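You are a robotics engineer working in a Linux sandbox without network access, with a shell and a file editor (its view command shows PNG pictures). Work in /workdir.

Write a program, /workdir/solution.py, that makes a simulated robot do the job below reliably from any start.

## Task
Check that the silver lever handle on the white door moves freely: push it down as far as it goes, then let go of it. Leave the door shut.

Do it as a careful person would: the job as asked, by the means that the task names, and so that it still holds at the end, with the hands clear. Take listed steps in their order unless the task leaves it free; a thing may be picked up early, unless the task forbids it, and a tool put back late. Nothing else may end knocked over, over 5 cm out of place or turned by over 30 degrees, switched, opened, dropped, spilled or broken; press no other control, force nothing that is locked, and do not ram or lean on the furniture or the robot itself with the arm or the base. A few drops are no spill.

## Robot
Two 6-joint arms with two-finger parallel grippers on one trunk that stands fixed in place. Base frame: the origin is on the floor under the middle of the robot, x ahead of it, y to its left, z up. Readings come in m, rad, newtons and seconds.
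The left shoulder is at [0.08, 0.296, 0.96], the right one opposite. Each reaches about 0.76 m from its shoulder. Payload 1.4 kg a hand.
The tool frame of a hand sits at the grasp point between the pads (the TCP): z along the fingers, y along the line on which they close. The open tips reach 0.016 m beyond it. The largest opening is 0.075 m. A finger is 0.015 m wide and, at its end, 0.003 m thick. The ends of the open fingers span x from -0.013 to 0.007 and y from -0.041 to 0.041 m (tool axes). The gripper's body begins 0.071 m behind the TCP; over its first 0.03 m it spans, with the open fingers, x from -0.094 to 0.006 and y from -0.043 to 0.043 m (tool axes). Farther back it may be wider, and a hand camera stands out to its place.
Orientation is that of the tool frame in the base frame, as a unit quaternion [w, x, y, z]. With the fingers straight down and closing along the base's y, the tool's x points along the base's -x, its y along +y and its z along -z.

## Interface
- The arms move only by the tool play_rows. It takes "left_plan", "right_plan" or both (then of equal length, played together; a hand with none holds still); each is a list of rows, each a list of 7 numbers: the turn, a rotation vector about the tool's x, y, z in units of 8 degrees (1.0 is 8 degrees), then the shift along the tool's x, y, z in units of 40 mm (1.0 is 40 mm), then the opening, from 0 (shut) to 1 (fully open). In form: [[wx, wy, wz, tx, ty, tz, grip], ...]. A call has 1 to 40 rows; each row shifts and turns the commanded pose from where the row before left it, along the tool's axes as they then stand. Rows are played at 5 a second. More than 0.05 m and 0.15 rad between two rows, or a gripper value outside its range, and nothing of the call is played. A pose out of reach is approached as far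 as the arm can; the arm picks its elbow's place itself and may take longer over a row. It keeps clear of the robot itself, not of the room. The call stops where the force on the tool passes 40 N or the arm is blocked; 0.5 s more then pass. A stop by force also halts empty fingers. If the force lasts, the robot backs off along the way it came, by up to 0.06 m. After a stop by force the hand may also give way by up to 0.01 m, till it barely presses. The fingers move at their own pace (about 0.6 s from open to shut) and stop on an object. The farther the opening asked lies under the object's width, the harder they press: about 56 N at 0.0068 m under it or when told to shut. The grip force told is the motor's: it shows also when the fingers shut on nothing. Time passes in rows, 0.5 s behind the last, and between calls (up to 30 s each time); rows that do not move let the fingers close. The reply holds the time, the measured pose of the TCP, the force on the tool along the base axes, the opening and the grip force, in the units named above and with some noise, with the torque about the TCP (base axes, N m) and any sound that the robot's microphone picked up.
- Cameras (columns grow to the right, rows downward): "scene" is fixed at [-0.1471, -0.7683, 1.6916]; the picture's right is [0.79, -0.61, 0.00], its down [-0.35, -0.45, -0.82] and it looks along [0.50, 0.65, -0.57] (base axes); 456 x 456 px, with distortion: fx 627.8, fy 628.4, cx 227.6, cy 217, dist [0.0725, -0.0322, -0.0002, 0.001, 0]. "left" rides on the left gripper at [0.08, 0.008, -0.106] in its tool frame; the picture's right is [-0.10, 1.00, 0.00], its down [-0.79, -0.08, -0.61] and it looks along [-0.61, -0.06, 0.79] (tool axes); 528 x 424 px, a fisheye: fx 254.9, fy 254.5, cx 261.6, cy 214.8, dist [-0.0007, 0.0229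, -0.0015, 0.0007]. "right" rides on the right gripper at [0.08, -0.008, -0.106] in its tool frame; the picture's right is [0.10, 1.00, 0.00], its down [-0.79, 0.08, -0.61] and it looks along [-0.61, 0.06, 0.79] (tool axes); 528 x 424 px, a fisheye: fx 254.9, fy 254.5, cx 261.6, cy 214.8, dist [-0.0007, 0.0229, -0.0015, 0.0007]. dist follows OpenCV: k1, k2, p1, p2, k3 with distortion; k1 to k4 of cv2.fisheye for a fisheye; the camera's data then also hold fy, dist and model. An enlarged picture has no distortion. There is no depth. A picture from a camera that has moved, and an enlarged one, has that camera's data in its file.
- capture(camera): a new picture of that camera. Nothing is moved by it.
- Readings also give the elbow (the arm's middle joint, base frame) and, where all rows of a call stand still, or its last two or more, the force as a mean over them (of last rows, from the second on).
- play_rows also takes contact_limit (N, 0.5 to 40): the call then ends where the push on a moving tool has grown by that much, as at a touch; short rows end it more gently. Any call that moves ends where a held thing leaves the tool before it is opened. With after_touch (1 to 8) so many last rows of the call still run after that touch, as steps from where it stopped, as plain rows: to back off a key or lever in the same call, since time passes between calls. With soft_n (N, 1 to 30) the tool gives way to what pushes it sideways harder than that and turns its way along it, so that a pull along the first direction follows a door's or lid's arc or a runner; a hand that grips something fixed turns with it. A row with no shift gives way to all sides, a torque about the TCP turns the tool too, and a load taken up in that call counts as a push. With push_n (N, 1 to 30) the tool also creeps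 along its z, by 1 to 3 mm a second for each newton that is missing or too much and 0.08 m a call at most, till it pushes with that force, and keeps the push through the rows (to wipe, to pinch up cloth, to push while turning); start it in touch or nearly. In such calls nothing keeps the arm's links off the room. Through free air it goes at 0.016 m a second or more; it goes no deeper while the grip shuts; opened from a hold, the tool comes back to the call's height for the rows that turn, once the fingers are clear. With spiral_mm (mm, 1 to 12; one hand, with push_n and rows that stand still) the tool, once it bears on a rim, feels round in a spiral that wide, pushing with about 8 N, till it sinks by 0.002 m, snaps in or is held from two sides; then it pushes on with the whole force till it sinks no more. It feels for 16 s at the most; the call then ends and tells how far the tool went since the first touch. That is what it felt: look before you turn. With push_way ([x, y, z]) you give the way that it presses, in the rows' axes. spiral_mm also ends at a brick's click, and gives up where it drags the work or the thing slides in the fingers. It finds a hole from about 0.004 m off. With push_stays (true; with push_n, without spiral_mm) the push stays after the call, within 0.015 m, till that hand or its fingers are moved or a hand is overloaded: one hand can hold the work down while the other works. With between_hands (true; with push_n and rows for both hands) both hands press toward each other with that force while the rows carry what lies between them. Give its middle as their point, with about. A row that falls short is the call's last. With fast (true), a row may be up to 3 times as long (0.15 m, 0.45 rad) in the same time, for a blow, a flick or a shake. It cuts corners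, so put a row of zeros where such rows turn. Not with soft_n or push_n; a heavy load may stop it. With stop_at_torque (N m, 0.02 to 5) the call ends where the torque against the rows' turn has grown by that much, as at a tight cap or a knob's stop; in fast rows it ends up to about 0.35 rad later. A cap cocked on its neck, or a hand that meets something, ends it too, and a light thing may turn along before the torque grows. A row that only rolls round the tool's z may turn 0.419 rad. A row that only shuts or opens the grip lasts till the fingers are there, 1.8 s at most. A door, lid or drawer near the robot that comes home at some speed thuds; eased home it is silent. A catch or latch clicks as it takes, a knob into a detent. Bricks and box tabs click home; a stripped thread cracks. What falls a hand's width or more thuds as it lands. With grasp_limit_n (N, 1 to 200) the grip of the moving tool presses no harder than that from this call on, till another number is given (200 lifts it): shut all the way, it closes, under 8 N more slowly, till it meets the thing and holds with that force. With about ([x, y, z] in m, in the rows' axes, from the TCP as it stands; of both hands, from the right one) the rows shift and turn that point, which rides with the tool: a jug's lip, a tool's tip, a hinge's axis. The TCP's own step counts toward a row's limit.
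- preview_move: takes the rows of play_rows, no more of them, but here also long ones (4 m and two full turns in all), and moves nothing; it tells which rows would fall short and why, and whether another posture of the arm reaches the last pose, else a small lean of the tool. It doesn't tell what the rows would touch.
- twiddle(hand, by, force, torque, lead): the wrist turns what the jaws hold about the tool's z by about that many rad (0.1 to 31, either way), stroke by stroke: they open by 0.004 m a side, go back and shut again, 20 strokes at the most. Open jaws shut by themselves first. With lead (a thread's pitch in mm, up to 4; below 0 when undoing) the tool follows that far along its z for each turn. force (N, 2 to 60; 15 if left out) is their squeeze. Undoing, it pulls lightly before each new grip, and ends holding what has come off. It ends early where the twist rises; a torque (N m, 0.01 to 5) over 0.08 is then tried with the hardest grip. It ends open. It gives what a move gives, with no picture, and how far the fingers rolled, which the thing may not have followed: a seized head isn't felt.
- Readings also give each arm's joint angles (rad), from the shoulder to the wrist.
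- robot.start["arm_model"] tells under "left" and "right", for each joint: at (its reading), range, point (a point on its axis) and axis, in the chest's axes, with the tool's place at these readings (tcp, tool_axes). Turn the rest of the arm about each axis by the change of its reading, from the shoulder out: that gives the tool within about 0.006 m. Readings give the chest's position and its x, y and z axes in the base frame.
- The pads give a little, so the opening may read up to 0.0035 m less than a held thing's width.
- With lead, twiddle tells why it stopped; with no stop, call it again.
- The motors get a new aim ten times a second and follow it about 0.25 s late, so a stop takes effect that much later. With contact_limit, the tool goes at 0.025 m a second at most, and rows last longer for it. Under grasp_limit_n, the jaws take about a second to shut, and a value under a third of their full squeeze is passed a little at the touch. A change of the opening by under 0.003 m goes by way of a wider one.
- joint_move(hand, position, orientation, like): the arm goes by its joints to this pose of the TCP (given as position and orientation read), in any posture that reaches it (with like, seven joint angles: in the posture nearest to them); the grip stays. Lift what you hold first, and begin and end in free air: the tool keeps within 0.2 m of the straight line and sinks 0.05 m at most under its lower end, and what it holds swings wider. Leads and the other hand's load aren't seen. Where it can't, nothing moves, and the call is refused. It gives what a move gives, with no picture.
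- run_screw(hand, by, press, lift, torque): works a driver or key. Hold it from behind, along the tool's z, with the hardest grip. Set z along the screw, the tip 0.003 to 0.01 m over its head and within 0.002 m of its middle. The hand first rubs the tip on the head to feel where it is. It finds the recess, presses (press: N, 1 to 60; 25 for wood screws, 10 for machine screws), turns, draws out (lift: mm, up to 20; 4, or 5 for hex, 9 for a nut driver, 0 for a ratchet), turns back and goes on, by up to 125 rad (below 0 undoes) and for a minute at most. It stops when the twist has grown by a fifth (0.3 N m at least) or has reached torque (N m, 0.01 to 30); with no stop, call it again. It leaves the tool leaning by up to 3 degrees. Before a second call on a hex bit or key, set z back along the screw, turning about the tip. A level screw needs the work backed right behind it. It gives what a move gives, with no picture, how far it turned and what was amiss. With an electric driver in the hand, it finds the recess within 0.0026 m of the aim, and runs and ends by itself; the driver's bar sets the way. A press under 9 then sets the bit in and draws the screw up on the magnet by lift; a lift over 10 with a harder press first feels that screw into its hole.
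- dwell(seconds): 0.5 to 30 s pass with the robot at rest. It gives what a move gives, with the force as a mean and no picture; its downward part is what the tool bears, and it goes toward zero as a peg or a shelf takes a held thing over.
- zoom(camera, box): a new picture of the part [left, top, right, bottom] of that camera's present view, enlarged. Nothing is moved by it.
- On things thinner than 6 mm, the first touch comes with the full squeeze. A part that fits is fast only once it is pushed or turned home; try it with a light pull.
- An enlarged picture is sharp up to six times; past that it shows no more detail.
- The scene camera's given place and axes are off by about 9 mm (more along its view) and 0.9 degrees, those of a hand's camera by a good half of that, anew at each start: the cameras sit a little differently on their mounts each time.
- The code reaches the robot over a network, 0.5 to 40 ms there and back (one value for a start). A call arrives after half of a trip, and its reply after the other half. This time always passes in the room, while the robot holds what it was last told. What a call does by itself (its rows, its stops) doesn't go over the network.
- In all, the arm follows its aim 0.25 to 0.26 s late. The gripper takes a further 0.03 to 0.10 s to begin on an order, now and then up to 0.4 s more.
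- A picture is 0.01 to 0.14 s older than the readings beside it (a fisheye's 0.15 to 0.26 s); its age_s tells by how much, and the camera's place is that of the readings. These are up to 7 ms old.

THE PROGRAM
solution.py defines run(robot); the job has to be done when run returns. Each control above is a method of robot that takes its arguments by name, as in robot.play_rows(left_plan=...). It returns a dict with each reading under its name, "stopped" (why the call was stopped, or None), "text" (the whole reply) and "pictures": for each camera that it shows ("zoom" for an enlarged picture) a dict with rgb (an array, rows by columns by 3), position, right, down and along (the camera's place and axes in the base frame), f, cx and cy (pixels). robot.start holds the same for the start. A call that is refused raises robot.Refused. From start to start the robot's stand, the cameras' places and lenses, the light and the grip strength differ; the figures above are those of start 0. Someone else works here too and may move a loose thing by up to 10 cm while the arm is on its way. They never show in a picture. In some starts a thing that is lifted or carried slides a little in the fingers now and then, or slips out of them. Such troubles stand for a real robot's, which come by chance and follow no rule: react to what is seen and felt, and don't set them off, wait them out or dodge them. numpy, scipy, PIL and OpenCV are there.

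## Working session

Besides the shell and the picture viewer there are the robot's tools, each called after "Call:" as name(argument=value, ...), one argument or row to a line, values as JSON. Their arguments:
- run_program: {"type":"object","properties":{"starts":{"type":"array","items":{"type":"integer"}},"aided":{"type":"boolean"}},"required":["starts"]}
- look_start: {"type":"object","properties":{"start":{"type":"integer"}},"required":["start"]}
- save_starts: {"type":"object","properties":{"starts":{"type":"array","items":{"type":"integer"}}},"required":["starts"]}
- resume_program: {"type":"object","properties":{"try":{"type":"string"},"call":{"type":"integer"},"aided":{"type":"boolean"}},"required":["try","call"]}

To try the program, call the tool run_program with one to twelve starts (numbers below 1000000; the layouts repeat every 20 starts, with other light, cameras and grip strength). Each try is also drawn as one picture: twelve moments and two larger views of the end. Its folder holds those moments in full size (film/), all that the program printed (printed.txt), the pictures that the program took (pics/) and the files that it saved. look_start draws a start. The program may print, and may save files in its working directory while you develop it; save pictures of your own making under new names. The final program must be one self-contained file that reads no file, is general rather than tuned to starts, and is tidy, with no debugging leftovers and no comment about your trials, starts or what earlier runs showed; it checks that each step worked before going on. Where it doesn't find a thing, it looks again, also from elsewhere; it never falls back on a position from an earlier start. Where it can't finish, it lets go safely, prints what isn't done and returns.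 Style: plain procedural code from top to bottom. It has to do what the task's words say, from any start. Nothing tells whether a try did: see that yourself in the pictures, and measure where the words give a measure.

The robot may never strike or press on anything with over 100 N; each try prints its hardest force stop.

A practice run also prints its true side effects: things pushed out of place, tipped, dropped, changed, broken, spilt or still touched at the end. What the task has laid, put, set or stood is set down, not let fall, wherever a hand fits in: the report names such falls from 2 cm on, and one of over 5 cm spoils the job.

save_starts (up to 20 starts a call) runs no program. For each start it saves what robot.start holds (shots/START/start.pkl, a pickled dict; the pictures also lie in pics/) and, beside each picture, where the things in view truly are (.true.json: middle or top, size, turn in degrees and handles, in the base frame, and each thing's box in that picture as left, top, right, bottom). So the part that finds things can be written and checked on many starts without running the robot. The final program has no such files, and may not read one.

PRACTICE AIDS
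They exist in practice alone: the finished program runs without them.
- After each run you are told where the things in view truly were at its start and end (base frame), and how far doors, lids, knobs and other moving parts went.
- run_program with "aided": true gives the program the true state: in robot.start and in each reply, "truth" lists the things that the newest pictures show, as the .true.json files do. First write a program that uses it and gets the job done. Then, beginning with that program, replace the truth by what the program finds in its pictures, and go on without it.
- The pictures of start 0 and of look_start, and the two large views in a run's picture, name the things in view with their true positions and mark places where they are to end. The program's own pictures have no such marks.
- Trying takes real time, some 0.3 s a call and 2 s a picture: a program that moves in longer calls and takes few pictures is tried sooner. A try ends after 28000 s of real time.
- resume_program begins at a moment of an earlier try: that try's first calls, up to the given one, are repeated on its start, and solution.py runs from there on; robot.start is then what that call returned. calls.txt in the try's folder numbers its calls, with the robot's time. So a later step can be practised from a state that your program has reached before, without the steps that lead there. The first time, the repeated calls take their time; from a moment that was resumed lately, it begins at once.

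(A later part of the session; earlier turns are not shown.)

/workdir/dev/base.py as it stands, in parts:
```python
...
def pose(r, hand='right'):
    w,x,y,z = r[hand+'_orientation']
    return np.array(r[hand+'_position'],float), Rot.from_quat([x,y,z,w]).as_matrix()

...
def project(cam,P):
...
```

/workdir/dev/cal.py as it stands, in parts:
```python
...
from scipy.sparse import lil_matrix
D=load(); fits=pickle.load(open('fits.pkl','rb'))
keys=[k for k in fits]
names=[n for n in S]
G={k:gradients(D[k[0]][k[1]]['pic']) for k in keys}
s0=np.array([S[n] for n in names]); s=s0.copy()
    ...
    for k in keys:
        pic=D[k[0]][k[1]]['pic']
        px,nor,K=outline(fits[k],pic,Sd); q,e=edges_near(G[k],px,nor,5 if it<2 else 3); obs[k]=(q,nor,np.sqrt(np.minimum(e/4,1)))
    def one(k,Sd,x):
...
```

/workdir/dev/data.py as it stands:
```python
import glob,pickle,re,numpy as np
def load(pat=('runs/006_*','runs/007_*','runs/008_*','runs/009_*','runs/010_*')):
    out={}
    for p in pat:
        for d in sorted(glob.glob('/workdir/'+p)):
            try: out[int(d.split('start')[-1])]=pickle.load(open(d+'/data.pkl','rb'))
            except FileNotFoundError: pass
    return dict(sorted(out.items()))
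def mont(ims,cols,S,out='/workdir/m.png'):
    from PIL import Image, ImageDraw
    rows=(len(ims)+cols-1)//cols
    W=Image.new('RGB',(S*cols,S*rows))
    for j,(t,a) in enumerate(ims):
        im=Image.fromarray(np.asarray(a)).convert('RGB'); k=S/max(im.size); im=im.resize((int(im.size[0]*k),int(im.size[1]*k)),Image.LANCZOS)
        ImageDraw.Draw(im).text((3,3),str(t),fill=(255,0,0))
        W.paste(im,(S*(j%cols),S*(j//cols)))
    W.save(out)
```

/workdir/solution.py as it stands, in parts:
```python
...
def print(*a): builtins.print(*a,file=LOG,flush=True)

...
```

View /workdir/m.png

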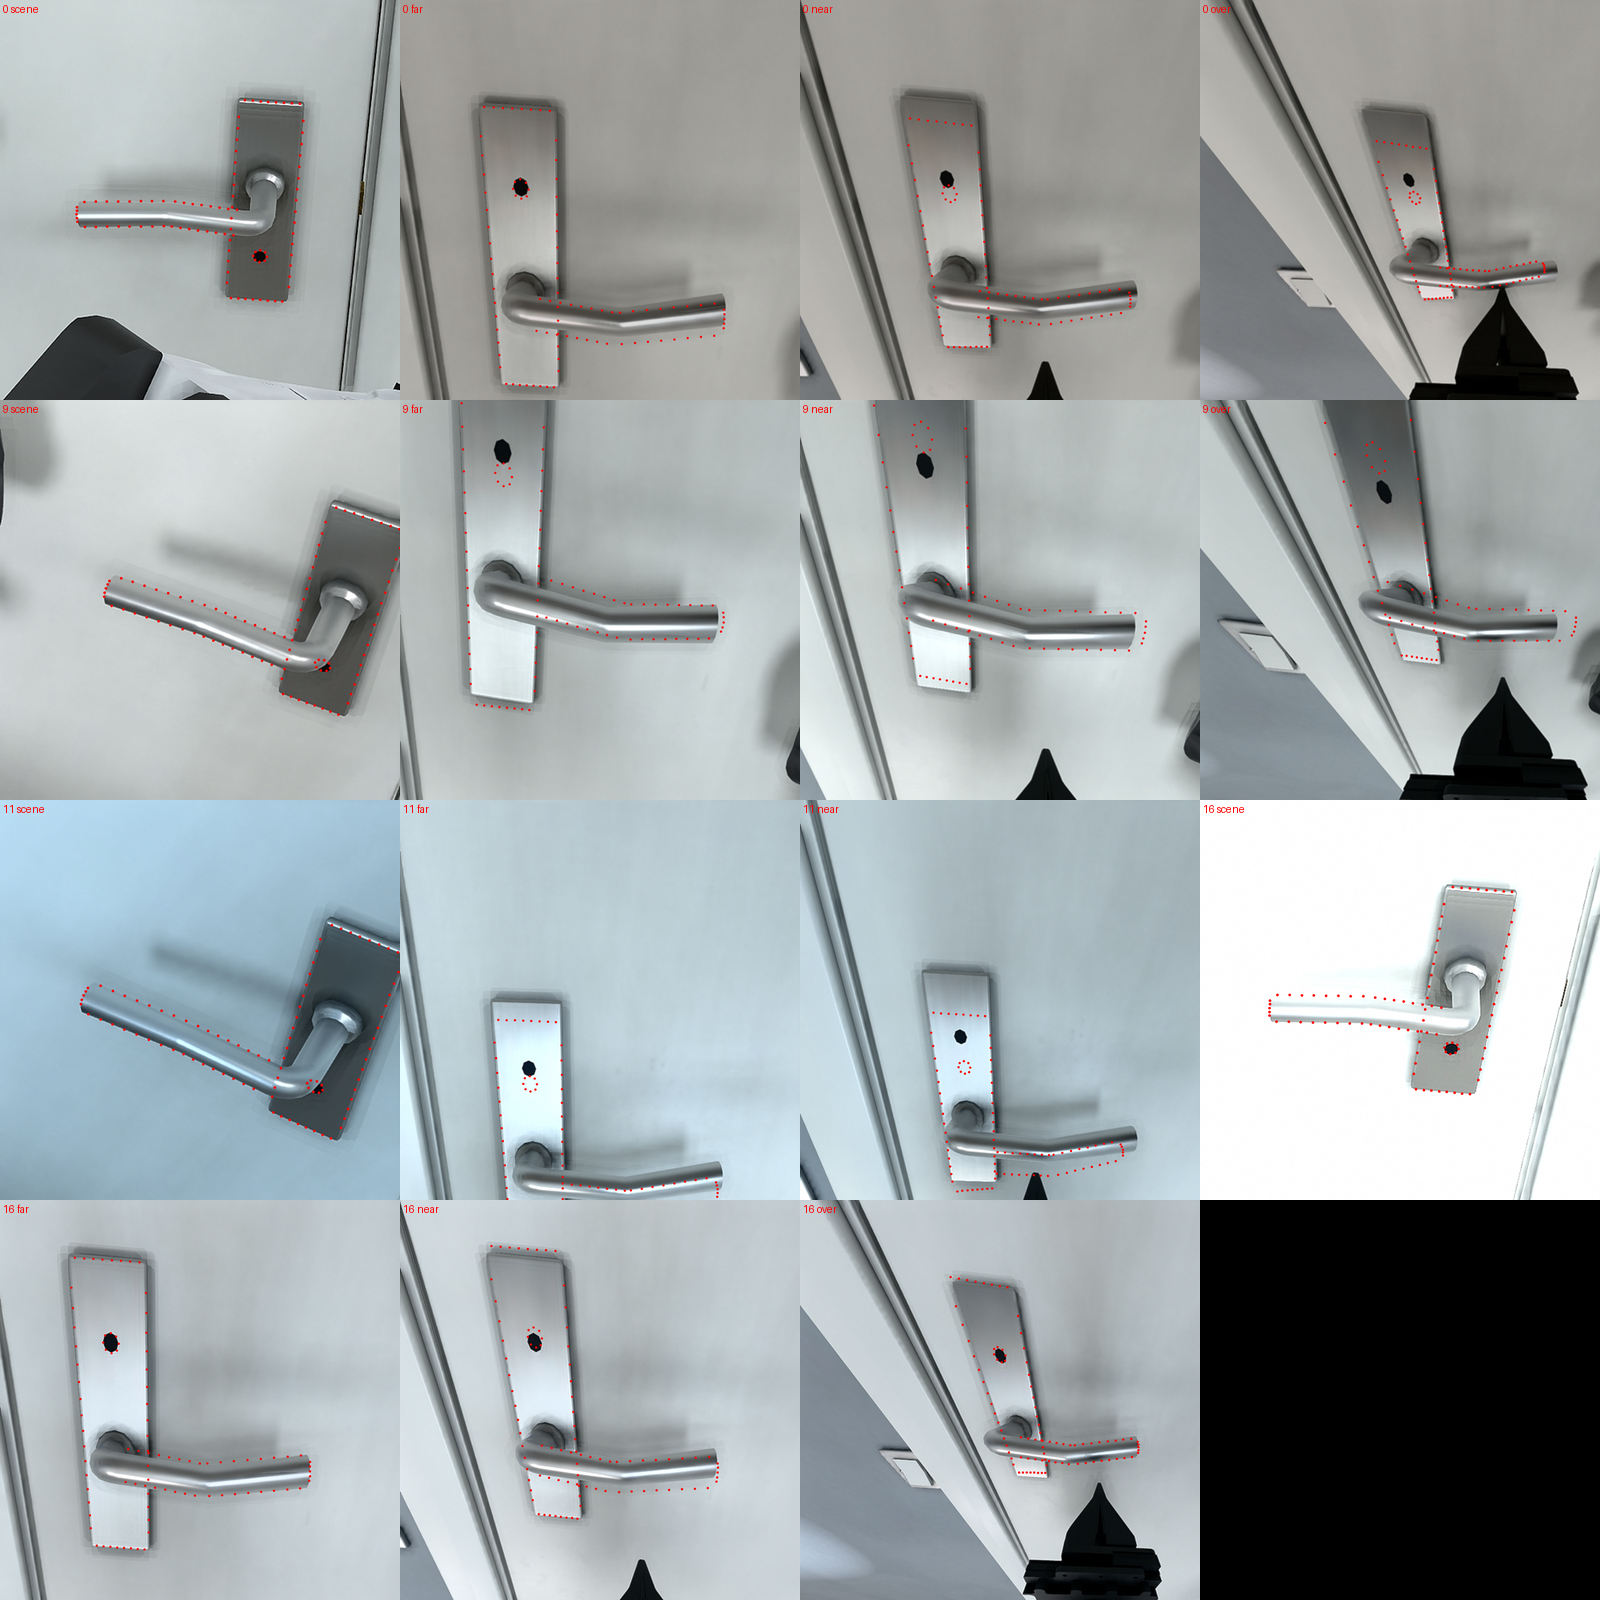

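```bash
cd /workdir/dev; cat > vis.py <<'EOF'
import cv2, numpy as np
from scipy.optimize import least_squares
from scipy.spatial.transform import Rotation
from scipy.ndimage import map_coordinates, uniform_filter1d
from base import project
UP=np.array([0,0,1.])
S={'w': 0.0203, 'z0': -0.0898, 'z1': 0.057, 't': 0.0059, 'zk': -0.0557, 'rk': 0.0042, 'rb': 0.0078, 'n0': 0.0592, 'uk': 0.0607, 'nk': 0.0597, 'L': 0.1152, 'nt': 0.0542, 'z0b': 0.0001, 'zkb': 0.003, 'ztb': -0.0045}
def turn(v): return Rotation.from_rotvec(v).as_matrix()
def unit(v): return v/np.linalg.norm(v,axis=-1,keepdims=True)
def upright(n): return np.column_stack([np.cross(UP,n),UP,n])
def middle(l): return l['at']+l['axes']@[l['side']*.04,-.015,.02]

def outline(lever,cam,S=S):
    o,A,side,ang=lever['at'],lever['axes'],lever['side'],lever['angle']
    eye=(cam['position']-o)@A
    P=[];T=[];K=[];O=[]
    def add(p,t,o,k):
        P.append(p);T.append(np.broadcast_to(t,p.shape));O.append(np.broadcast_to(o,p.shape));K.extend([k]*len(p))
    c=np.array([[-S['w'],S['z0'],S['t']],[S['w'],S['z0'],S['t']],[S['w'],S['z1'],S['t']],[-S['w'],S['z1'],S['t']]])
    for i,m in enumerate((8,14,8,14)):
        a,b=c[i],c[(i+1)%4]; t=unit(b-a)
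        add(a+np.linspace(.08,.92,m)[:,None]*(b-a),t,np.cross([0,0,1],t),i)
    w=np.arange(10)*np.pi/5; rad=np.c_[np.cos(w),np.sin(w),0*w]
    add([0,S['zk'],S['t']]+S['rk']*rad,np.cross([0,0,1],rad),rad,4)
    bar=np.array([[.015*side,S['z0b'],S['n0']],[S['uk']*side,S['zkb'],S['nk']],[S['L']*side,S['ztb'],S['nt']]])@turn([0,0,-side*ang]).T
    for a,b in zip(bar,bar[1:]):
        mid=a+np.linspace(.06,.94,8)[:,None]*(b-a); t=unit(b-a)
        off=unit(np.cross(t,mid-eye))
        for j,sg in enumerate((-1,1)): add(mid+sg*S['rb']*off,t,sg*off,5+j)
    e1=unit(np.cross(t,b-eye)); e2=np.cross(t,e1); e2*=np.sign(e2@(b-eye))*np.sign(t@(eye-b))
    e2=-np.cross(t,e1)*np.sign(np.cross(t,e1)@(b-eye))*np.sign(t@(b-eye))
    w=np.linspace(-.7,.7,7)[:,None]
    add(b+S['rb']*(np.sin(w)*e1+np.cos(w)*e2),np.cos(w)*e1-np.sin(w)*e2,t,7)
    P=o+np.vstack(P)@A.T
    px=project(cam,P); d=unit(project(cam,P+1e-4*np.vstack(T)@A.T)-px); nor=d[:,::-1]*[1,-1]
    nor*=np.sign(((project(cam,P+1e-4*np.vstack(O)@A.T)-px)*nor).sum(1))[:,None]
    return px,nor,np.array(K)

def aimed(pic,lever,size=400,pitch=.0008):
    v=middle(lever)-pic['position']; al=unit(v); ri=unit(np.cross(al,lever['axes'][:,1]))
    cam=dict(position=pic['position'],along=al,right=ri,down=np.cross(al,ri),f=np.linalg.norm(v)/pitch,cx=size/2,cy=size/2)
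    g=(np.arange(size)-size/2)/cam['f']
    px=project(pic,pic['position']+al+g[None,:,None]*ri+g[:,None,None]*cam['down']).astype(np.float32)
    grey=cv2.remap(pic['rgb'].astype(np.float32).mean(2),px,None,cv2.INTER_CUBIC,borderMode=cv2.BORDER_REPLICATE)
    h,w=pic['rgb'].shape[:2]
    cam['grey']=grey; cam['inside']=((px>1)&(px<[w-2,h-2])).all(2)
    return cam

def gradients(view,sigma=.8):
    g=cv2.GaussianBlur(view['grey'],(0,0),sigma)
    return np.gradient(g,axis=1)*view['inside'],np.gradient(g,axis=0)*view['inside']

def moved(lever,x):
    R=turn(x[3:6]); c=middle(lever)
    return dict(lever,axes=R@lever['axes'],at=c+x[:3]+R@(lever['at']-c),angle=lever['angle']+x[6])

def edges_near(grad,px,nor,reach):
    s=np.arange(-reach-1,reach+6.01,.5)
    q=px[:,None]+s[None,:,None]*nor[:,None]
    gx,gy=[map_coordinates(g,[q[...,1],q[...,0]],order=1) for g in grad]
    e=np.maximum(np.abs(gx*nor[:,:1]+gy*nor[:,1:])-np.abs(gx*nor[:,1:]-gy*nor[:,:1]),0)
    m=np.arange(2,len(s)-12)
    beyond=np.mean([e[:,m+k] for k in range(5,12)],0)
    top=(e[:,m]>=e[:,m-1])&(e[:,m]>=e[:,m+1])
    clear=top*np.maximum(e[:,m]-beyond,0)/(e[:,m]+beyond+2)
    j=np.argmax(clear*np.exp(-.25*(s[m]/reach)**2),1); i=np.arange(len(px))
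    return q[i,m[j]],clear[i,j]

def refine(view,lever,sig,reaches=(9,6,4,3,2),S=S):
    grad=gradients(view); x=np.zeros(7)
    for reach in reaches:
        px,nor,K=outline(moved(lever,x),view,S)
        q,w=edges_near(grad,px,nor,reach)
        J=np.column_stack([((outline(moved(lever,x+d),view,S)[0]-px)*nor).sum(1) for d in np.diag(sig*.01)])*100
        gap=((q-px)*nor).sum(1); d=np.zeros(7)
        for _ in range(6):
            ww=w/(1+((gap-J@d)/(reach/3))**2)
            d=np.linalg.solve(J.T@(ww[:,None]*J)+np.eye(7),J.T@(ww*gap)-x/sig)
        x=x+d*sig
    l=moved(lever,x)
    px,nor,K=outline(l,view,S); q,w=edges_near(grad,px,nor,1.5)
    return l,np.array([w[K==k].mean() for k in range(8)])

def draw(view,lever,k=2,S=S):
    a=cv2.cvtColor(np.clip(cv2.resize(view['grey'],None,fx=k,fy=k,interpolation=cv2.INTER_CUBIC),0,255).astype(np.uint8),cv2.COLOR_GRAY2RGB)
    for p in outline(lever,view,S)[0]: cv2.circle(a,(int((p[0]+.5)*k),int((p[1]+.5)*k)),3,(255,0,0),-1)
    return a

def edge_maps(view,spread=3):
    gx,gy=gradients(view,.7)
    maps=[]
    for w in np.arange(12)*np.pi/12:
        e=np.maximum(np.abs(gx*np.cos(w)+gy*np.sin(w))-1.5*np.abs(gy*np.cos(w)-gx*np.sin(w)),0).astype(np.float32)
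        maps.append(cv2.GaussianBlur(cv2.dilate(e/(e+4),np.ones((spread,spread))),(0,0),.7))
    g=view['grey']; ring=cv2.morphologyEx(g,cv2.MORPH_CLOSE,cv2.getStructuringElement(cv2.MORPH_ELLIPSE,(9,9)))
    maps.append(cv2.GaussianBlur(cv2.dilate(np.clip(1-(g+5)/(ring+5),0,1),np.ones((2,2))),(0,0),.8)*view['inside'])
    return np.array(maps,np.float32)

def ray(cam,px):
    return unit((px[0]-cam['cx'])*cam['right']+(px[1]-cam['cy'])*cam['down']+cam['f']*cam['along'])

def match(view,guesses,reach):
    pad=reach+100
    M=np.pad(edge_maps(view),((0,0),(pad,pad),(pad,pad))); out=[]
    for l in guesses:
        px,nor,K=outline(l,view)
        b=np.round(np.arctan2(nor[:,1],nor[:,0])/np.pi*12).astype(int)%12
        b[K==4]=12; px[K==4]=px[K==4].mean(0)
        ij=np.round(px).astype(int)+pad-reach
        if ij.min()<0 or (ij.max(0)+2*reach>=M.shape[:0:-1]).any(): continue
        sc=sum(M[k,j:j+2*reach+1,i:i+2*reach+1] for (i,j),k in zip(ij,b))/len(b)
        _,v,_,at=cv2.minMaxLoc(sc)
        c=project(view,middle(l)); R=turn(np.cross(ray(view,c),ray(view,c+at-reach)))
        out.append((v,dict(l,axes=R@l['axes'],at=view['position']+R@(l['at']-view['position']))))
    return sorted(out,key=lambda t:-t[0])

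def fit(pic,lever,sig,rounds=((120,1.),(60,.4)),S=S):
    rng=np.random.default_rng(0)
    for n,k in rounds:
        view=aimed(pic,lever,size=240,pitch=.0018)
        G=[lever]+[moved(lever,k*sig*rng.uniform(-1.5,1.5,7)) for _ in range(n)]
        m=match(view,G,int(50*k)); lever=m[0][1]
    view=aimed(pic,lever,size=320)
    res=[refine(view,l,sig) for _,l in m[:5]]
    l,q=max(res,key=lambda t:t[1].mean())
    return l,q,view
EOF
cat > t1.py <<'EOF'
from data import *
from vis import *
import itertools,time,sys
D=load()
fits={};views={}
ims=[]
for k in D:
  line=f'{k:3d}'
  for t in ('scene','far','near','over'):
    if k==11 and t=='over': continue
    pic=D[k][t]['pic']; t0=time.time()
    l0=dict(at=D[k]['piv'],axes=upright(D[k]['n']),side=-1,angle=0.)
    sig=np.r_[.03,.03,.03,.015,.015,.05,1e-4] if t=='scene' else np.r_[.02,.02,.02,.08,.08,.08,1e-4]
    l,q,view=fit(pic,l0,sig)
    fits[k,t]=l; views[k,t]=view
    line+=' | %.2f %4.0f%4.0f%4.0f %5.1f%5.1f%5.1f'%(q.mean(),*((l['at']-l0['at'])@l0['axes']*1e3),*np.degrees(Rotation.from_matrix(l0['axes'].T@l['axes']).as_rotvec()))
    if k in (0,9,16,11): ims.append((f'{k} {t}',draw(view,l)))
  print(line,'%.1fs'%(time.time()-t0))
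pickle.dump((fits,views),open('fits.pkl','wb'))
mont(ims,4,380)
EOF
python3 t1.py
```

```text
  0 | 0.71  -11  -1   0   0.5  0.4 -1.1 | 0.73   -8  25   7   3.9  1.4  2.8 | 0.71   -8  22   6   4.0  1.1  2.6 | 0.66   -7  20   6   3.4 -1.2  1.9 0.4s
  2 | 0.53  -34 -12 -13  -0.7  0.1  1.4 | 0.74   -6 -13  -8  -0.6  3.4 -3.6 | 0.72   -3  -9 -10  -1.0  3.4 -3.2 | 0.73   -1  -7 -11  -1.8  0.2 -3.3 0.4s
  3 | 0.69  -10   8  -4  -0.2  0.4 -0.0 | 0.66   10 -24  -2  -1.6  0.2 -3.9 | 0.69    4 -19  -3  -1.8  0.7 -3.5 | 0.67    2 -15  -3  -2.6 -2.5 -3.5 0.4s
  4 | 0.58  -11  -8  -2  -0.9 -0.8  0.8 | 0.75    3  -9 -15  -0.6  0.8 -0.6 | 0.69    3  -5 -14  -0.8  1.7 -0.3 | 0.66    3  -3 -15  -1.3 -0.5 -0.4 0.4s
  5 | 0.70   13  -4 -14  -0.4 -1.6  1.5 | 0.72   -2  23   5   4.1  0.1  1.4 | 0.77   -6  20   4   3.8 -0.5  1.1 | 0.72   -9  18   5   3.5 -2.3  0.6 0.4s
  6 | 0.62    2   2  -5  -1.0 -1.6  0.8 | 0.68   -3 -12 -10  -0.3  3.0  0.2 | 0.68   -1  -8 -11  -0.5  2.6  0.5 | 0.68    1  -5 -12  -0.9  0.7  0.4 0.4s
  7 | 0.77   -4  -7 -10  -0.8 -0.5 -0.1 | 0.77  -17  14  -2   2.5  3.8 -1.8 | 0.69  -11  11  -3   2.2  3.6 -1.9 | 0.66   -6  10  -4   1.1  0.4 -2.5 0.4s
  8 | 0.70    8  16  -7   0.9 -1.4 -0.5 | 0.59   -0 -38  -5  -2.6  2.5 -4.8 | 0.61    2 -32  -6  -3.0  2.5 -4.1 | 0.61    3 -27  -8  -4.0 -1.1 -3.8 0.4s
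  9 | 0.67   19  -0 -14  -0.1 -1.1  1.1 | 0.64    7 -26   3  -0.5  0.7 -2.8 | 0.67    4 -22   1  -0.4  0.6 -2.7 | 0.64    2 -20   1  -1.3 -3.4 -2.8 0.4s
 10 | 0.60  -13   9  -9   0.6 -0.0 -0.8 | 0.64    3  38  -7   2.8 -5.6  5.2 | 0.74   -2  34  -1   4.8 -0.2  5.4 | 0.64   -4  32  -1   4.7 -0.9  5.1 0.4s
 11 | 0.69   13  -8 -11  -0.5 -0.5  1.7 | 0.60  -14  63  10   5.6 -2.5  4.2 | 0.79  -16  55  11   7.1 -0.1  3.9 0.4s
 12 | 0.73  -21 -17  -9  -1.2  0.1 -0.4 | 0.66   13 -21 -22  -2.3  1.8  1.0 | 0.65   13 -12 -24  -2.7  0.3  1.4 | 0.70   13  -7 -26  -3.1 -0.7  1.6 0.4s
 13 | 0.57    5   7   7  -0.4 -0.9  0.5 | 0.73   -5   7  -1   2.2  1.8 -1.3 | 0.72   -4   6  -2   1.8  0.8 -1.5 | 0.71   -3   5  -3   1.3 -0.7 -1.5 0.4s
 14 | 0.69    3  -4   6   0.1  0.6 -0.5 | 0.75    7   5 -11   0.6  0.2  1.3 | 0.73    4   7 -12   0.6  0.0  1.3 | 0.69    2   9 -12  -0.1 -2.0  1.0 0.4s
 16 | 0.70  -14   4  -0  -0.3  0.4 -0.6 | 0.77    1   4 -13   0.6  1.7  2.0 | 0.77    3   7 -14   0.5  0.6  1.8 | 0.68    5   7 -15  -0.5 -0.8  1.3 0.5s
```

View /workdir/m.png

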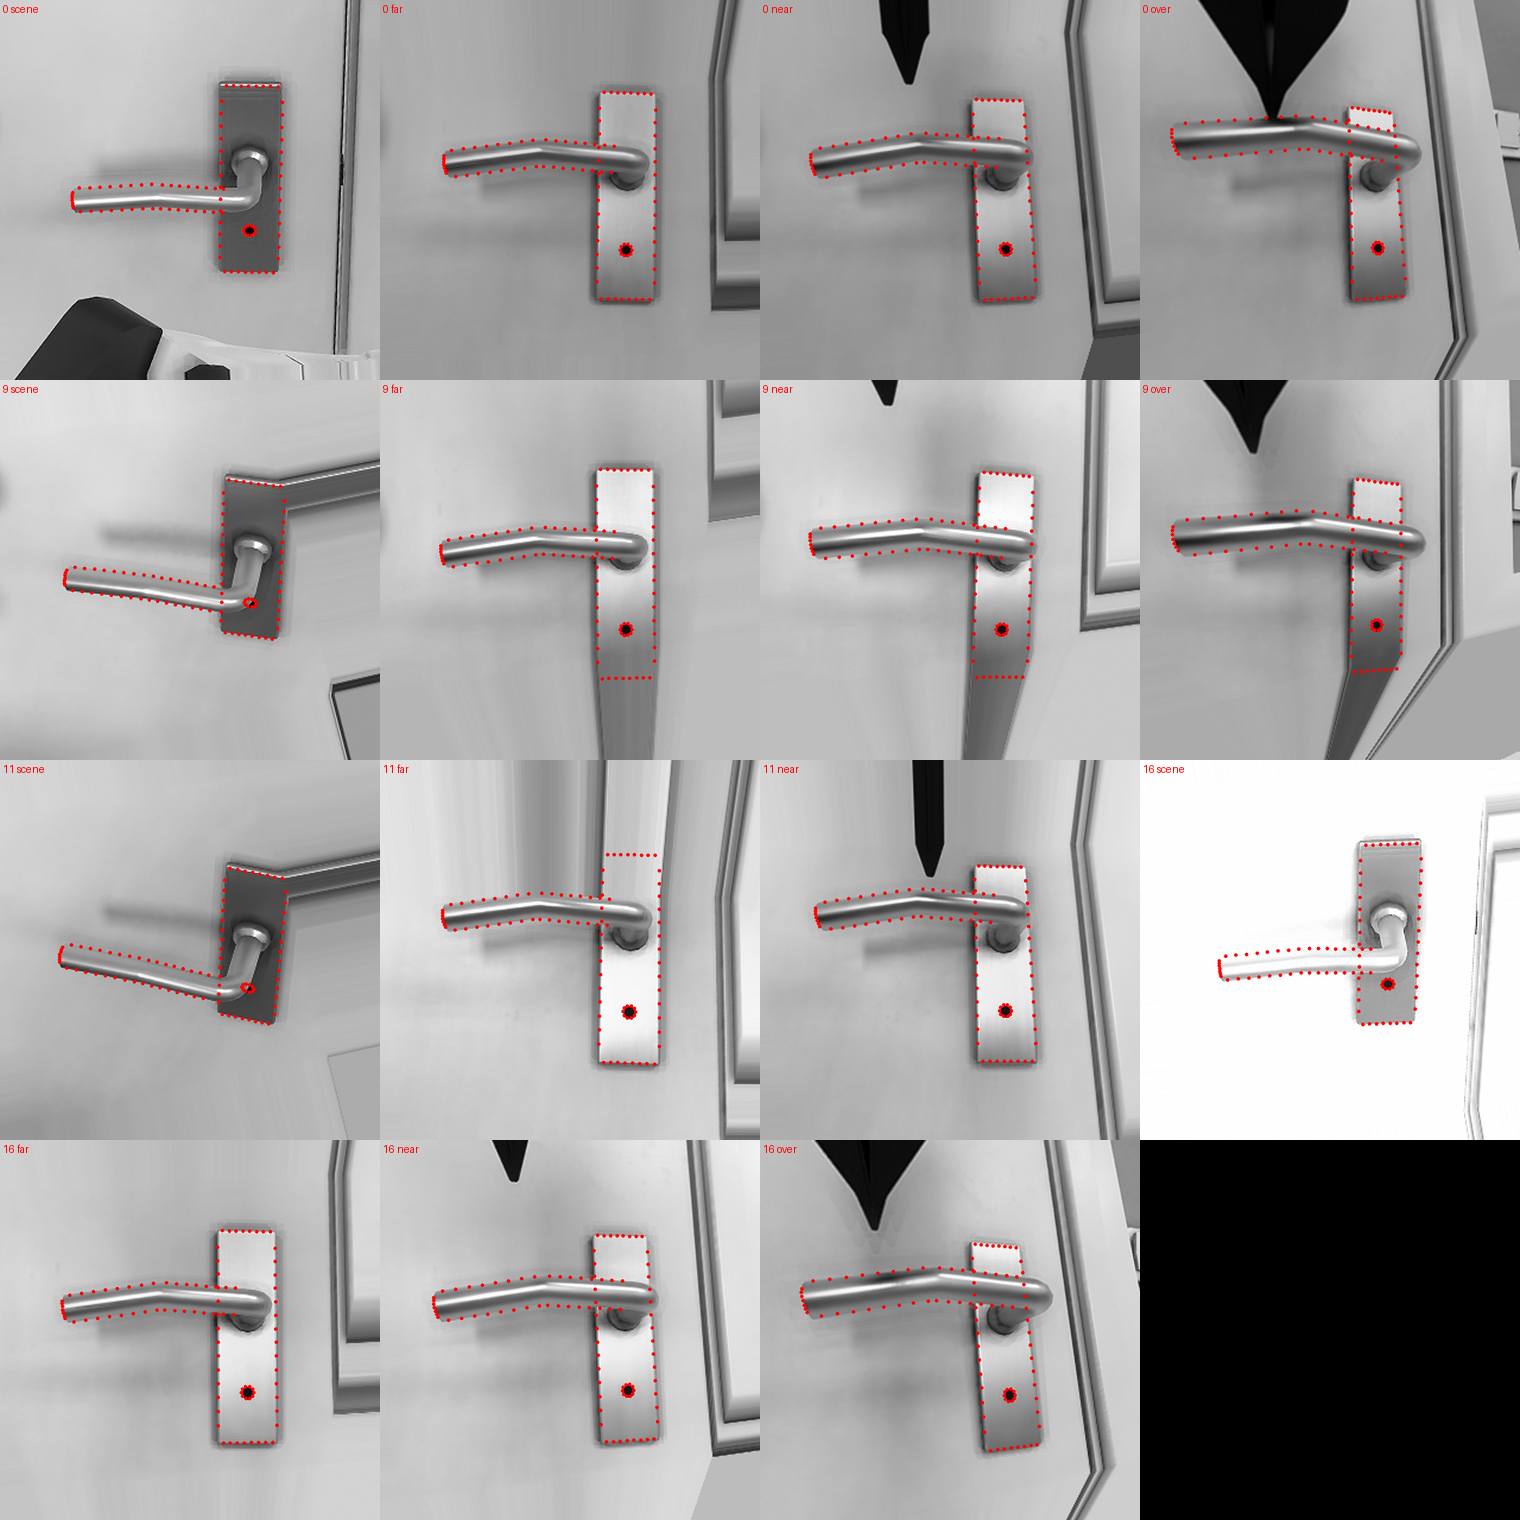

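```bash
cd /workdir/dev; python3 - <<'EOF'
s=open('cal.py').read()
s=s.replace("fits=pickle.load(open('fits.pkl','rb'))","fits,views=pickle.load(open('fits.pkl','rb'))")
s=s.replace("gradients(D[k[0]][k[1]]['pic'])","gradients(views[k])").replace("pic=D[k[0]][k[1]]['pic']","pic=views[k]")
s=s.replace("5 if it<2 else 3); obs[k]=(q,nor,np.sqrt(np.minimum(e/4,1)))","3 if it<2 else 2); obs[k]=(q,nor,2*np.sqrt(e))")
open('cal.py','w').write(s)
EOF
python3 cal.py | tail -6
cat > t2.py <<'EOF'
from data import *
from vis import *
D=load(); fits,views=pickle.load(open('fits.pkl','rb'))
ims=[]
for k in D:
    if k==11: continue
    pic=D[k]['down']['pic']
    l0=dict(fits[k,'over'],angle=np.radians(33))
    l,q,view=fit(pic,l0,np.r_[.01,.01,.01,.05,.05,.05,.15])
    print(k,q.round(2),'%.2f ang=%.1f'%(q.mean(),np.degrees(l['angle'])),((l['at']-l0['at'])@l0['axes']*1e3).round(),np.degrees(Rotation.from_matrix(l0['axes'].T@l['axes']).as_rotvec()).round(1),'tcp',((D[k]['down']['pose'][0]-l['at'])@l['axes']*1e3).round())
    if k in (0,9,16,12): ims.append((k,draw(view,l)))
mont(ims,4,380)
EOF
python3 t2.py
```

```text
1418 {'w': 0.0201, 'z0': -0.09, 'z1': 0.0564, 't': 0.0058, 'zk': -0.0564, 'rk': 0.004, 'rb': 0.0075, 'n0': 0.0582, 'uk': 0.0604, 'nk': 0.0584, 'L': 0.1149, 'nt': 0.0536, 'z0b': 0.0001, 'zkb': 0.0029, 'ztb': -0.0049}
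1389 {'w': 0.0201, 'z0': -0.0899, 'z1': 0.0564, 't': 0.0058, 'zk': -0.0564, 'rk': 0.004, 'rb': 0.0075, 'n0': 0.0581, 'uk': 0.0604, 'nk': 0.0584, 'L': 0.1149, 'nt': 0.0534, 'z0b': 0.0001, 'zkb': 0.0029, 'ztb': -0.0049}
scene [-2.7  7.7  4.9  0.4  0.1 -0.3] [13.8  7.7  7.2  0.5  0.6  0.8]
far [-1.1  2.7 -3.4  1.1  0.7 -0. ] [ 8.3 26.2  8.9  2.7  1.8  2.9]
near [-1.5  4.  -4.2  0.9  0.9  0. ] [ 6.9 21.9  9.   2.8  1.2  2.7]
over [-0.7  1.6 -6.   0.1  0.2 -0.2] [ 5.5 15.8  8.4  2.4  1.2  2.5]
0 [0.9  0.74 0.13 0.74 0.93 0.69 0.72 0.86] 0.72 ang=37.8 [ 5. -4. 10.] [2.7 0.4 0.5] tcp [-88. -41.  30.]
2 [0.89 0.86 0.32 0.67 0.93 0.76 0.79 0.87] 0.76 ang=40.1 [ 8. -9. -3.] [-0.1  1.1  0.4] tcp [-74. -54.  51.]
3 [0.88 0.78 0.51 0.58 0.94 0.82 0.82 0.91] 0.78 ang=40.6 [12. -8. -9.] [-0.7 -0.3 -0.6] tcp [-75. -49.  53.]
4 [0.93 0.82 0.29 0.71 0.96 0.76 0.78 0.9 ] 0.77 ang=39.5 [ 4. -3. -0.] [ 0.2 -1.2  0.3] tcp [-77. -53.  53.]
5 [0.92 0.86 0.25 0.75 0.94 0.67 0.76 0.88] 0.75 ang=37.3 [ 7. -5.  8.] [ 2.5 -1.2 -0.5] tcp [-86. -40.  36.]
6 [0.81 0.84 0.44 0.69 0.89 0.61 0.54 0.69] 0.69 ang=38.7 [ 6. -5. -3.] [-0.1 -3.5  0.1] tcp [-76. -47.  59.]
7 [0.89 0.76 0.36 0.61 0.92 0.62 0.69 0.76] 0.70 ang=38.2 [ 9. -6.  4.] [ 0.3 -0.5  1.2] tcp [-81. -50.  40.]
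8 [0.8  0.87 0.51 0.56 0.94 0.7  0.78 0.86] 0.75 ang=41.2 [ 16.  -2. -10.] [-1.1  1.2 -0.3] tcp [-79. -49.  51.]
9 [0.91 0.88 0.33 0.75 0.95 0.8  0.63 0.9 ] 0.77 ang=39.4 [20. -1. -7.] [ 0.6  0.5 -0.3] tcp [-90. -37.  51.]
10 [0.9  0.65 0.38 0.69 0.93 0.72 0.73 0.82] 0.73 ang=38.6 [ 0. -0. 12.] [ 1.6 -2.2 -0.6] tcp [-90. -42.  39.]
12 [0.94 0.82 0.54 0.51 0.94 0.8  0.82 0.89] 0.78 ang=39.6 [-3. -7. -5.] [ 0.6 -2.2 -0.2] tcp [-73. -56.  68.]
13 [0.92 0.84 0.2  0.59 0.92 0.68 0.71 0.85] 0.72 ang=36.3 [ 8. -1.  7.] [4.8 0.5 0.3] tcp [-83. -43.  40.]
14 [0.94 0.83 0.26 0.64 0.94 0.68 0.8  0.87] 0.75 ang=35.8 [ 0. -1.  7.] [ 6.8 -1.4 -0.6] tcp [-77. -50.  53.]
16 [0.9  0.83 0.2  0.6  0.96 0.77 0.7  0.89] 0.73 ang=37.6 [-1. -0.  3.] [ 2.5 -1.8  0.8] tcp [-78. -54.  54.]
```

View /workdir/m.png

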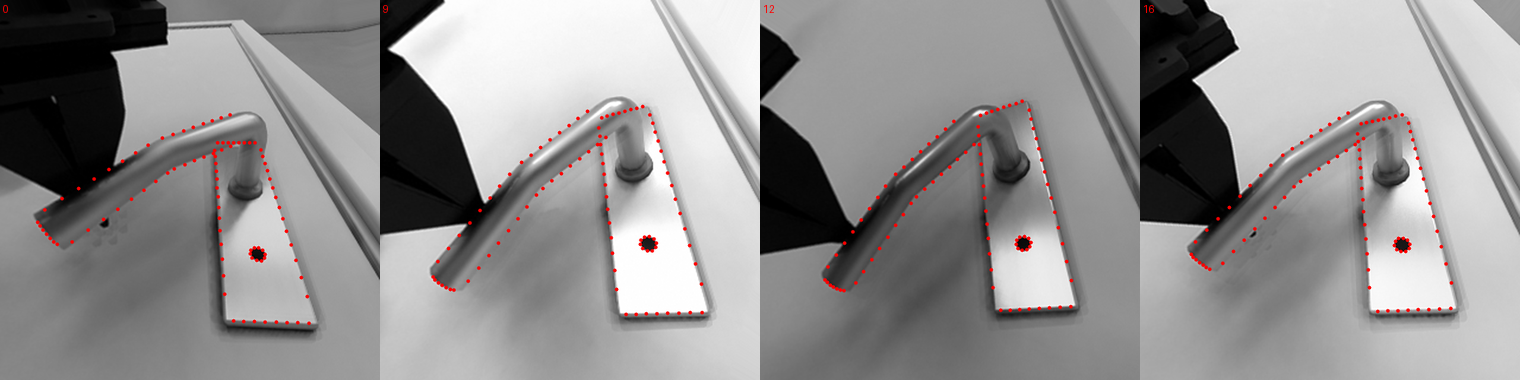

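Call:
save_starts(
  starts=[20,21,22,23,24,25,26,27,28,29,30,31,32,33,34,35,36,37,38,39],
)

```text
shots/20: start.pkl, pics/000_scene.true.json, pics/000_right.true.json, pics/000_left.true.json
shots/21: start.pkl, pics/000_scene.true.json, pics/000_right.true.json, pics/000_left.true.json
shots/22: start.pkl, pics/000_scene.true.json, pics/000_right.true.json, pics/000_left.true.json
shots/23: start.pkl, pics/000_scene.true.json, pics/000_right.true.json, pics/000_left.true.json
shots/24: start.pkl, pics/000_scene.true.json, pics/000_right.true.json, pics/000_left.true.json
shots/25: start.pkl, pics/000_scene.true.json, pics/000_right.true.json, pics/000_left.true.json
shots/26: start.pkl, pics/000_scene.true.json, pics/000_right.true.json, pics/000_left.true.json
shots/27: start.pkl, pics/000_scene.true.json, pics/000_right.true.json, pics/000_left.true.json
shots/28: start.pkl, pics/000_scene.true.json, pics/000_right.true.json, pics/000_left.true.json
shots/29: start.pkl, pics/000_scene.true.json, pics/000_right.true.json, pics/000_left.true.json
shots/30: start.pkl, pics/000_scene.true.json, pics/000_right.true.json, pics/000_left.true.json
shots/31: start.pkl, pics/000_scene.true.json, pics/000_right.true.json, pics/000_left.true.json
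shots/32: start.pkl, pics/000_scene.true.json, pics/000_right.true.json, pics/000_left.true.json
shots/33: start.pkl, pics/000_scene.true.json, pics/000_right.true.json, pics/000_left.true.json
shots/34: start.pkl, pics/000_scene.true.json, pics/000_right.true.json, pics/000_left.true.json
shots/35: start.pkl, pics/000_scene.true.json, pics/000_right.true.json, pics/000_left.true.json
shots/36: start.pkl, pics/000_scene.true.json, pics/000_right.true.json, pics/000_left.true.json
shots/37: start.pkl, pics/000_scene.true.json, pics/000_right.true.json, pics/000_left.true.json
shots/38: start.pkl, pics/000_scene.true.json, pics/000_right.true.json, pics/000_left.true.json
shots/39: start.pkl, pics/000_scene.true.json, pics/000_right.true.json, pics/000_left.true.json
```

Call:
save_starts(
  starts=[40,41,42,43,44,45,46,47,48,49,50,51,52,53,54,55,56,57,58,59],
)

```text
shots/40: start.pkl, pics/000_scene.true.json, pics/000_right.true.json, pics/000_left.true.json
shots/41: start.pkl, pics/000_scene.true.json, pics/000_right.true.json, pics/000_left.true.json
shots/42: start.pkl, pics/000_scene.true.json, pics/000_right.true.json, pics/000_left.true.json
shots/43: start.pkl, pics/000_scene.true.json, pics/000_right.true.json, pics/000_left.true.json
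shots/44: start.pkl, pics/000_scene.true.json, pics/000_right.true.json, pics/000_left.true.json
shots/45: start.pkl, pics/000_scene.true.json, pics/000_right.true.json, pics/000_left.true.json
shots/46: start.pkl, pics/000_scene.true.json, pics/000_right.true.json, pics/000_left.true.json
shots/47: start.pkl, pics/000_scene.true.json, pics/000_right.true.json, pics/000_left.true.json
shots/48: start.pkl, pics/000_scene.true.json, pics/000_right.true.json, pics/000_left.true.json
shots/49: start.pkl, pics/000_scene.true.json, pics/000_right.true.json, pics/000_left.true.json
shots/50: start.pkl, pics/000_scene.true.json, pics/000_right.true.json, pics/000_left.true.json
shots/51: start.pkl, pics/000_scene.true.json, pics/000_right.true.json, pics/000_left.true.json
shots/52: start.pkl, pics/000_scene.true.json, pics/000_right.true.json, pics/000_left.true.json
shots/53: start.pkl, pics/000_scene.true.json, pics/000_right.true.json, pics/000_left.true.json
shots/54: start.pkl, pics/000_scene.true.json, pics/000_right.true.json, pics/000_left.true.json
shots/55: start.pkl, pics/000_scene.true.json, pics/000_right.true.json, pics/000_left.true.json
shots/56: start.pkl, pics/000_scene.true.json, pics/000_right.true.json, pics/000_left.true.json
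shots/57: start.pkl, pics/000_scene.true.json, pics/000_right.true.json, pics/000_left.true.json
shots/58: start.pkl, pics/000_scene.true.json, pics/000_right.true.json, pics/000_left.true.json
shots/59: start.pkl, pics/000_scene.true.json, pics/000_right.true.json, pics/000_left.true.json
```

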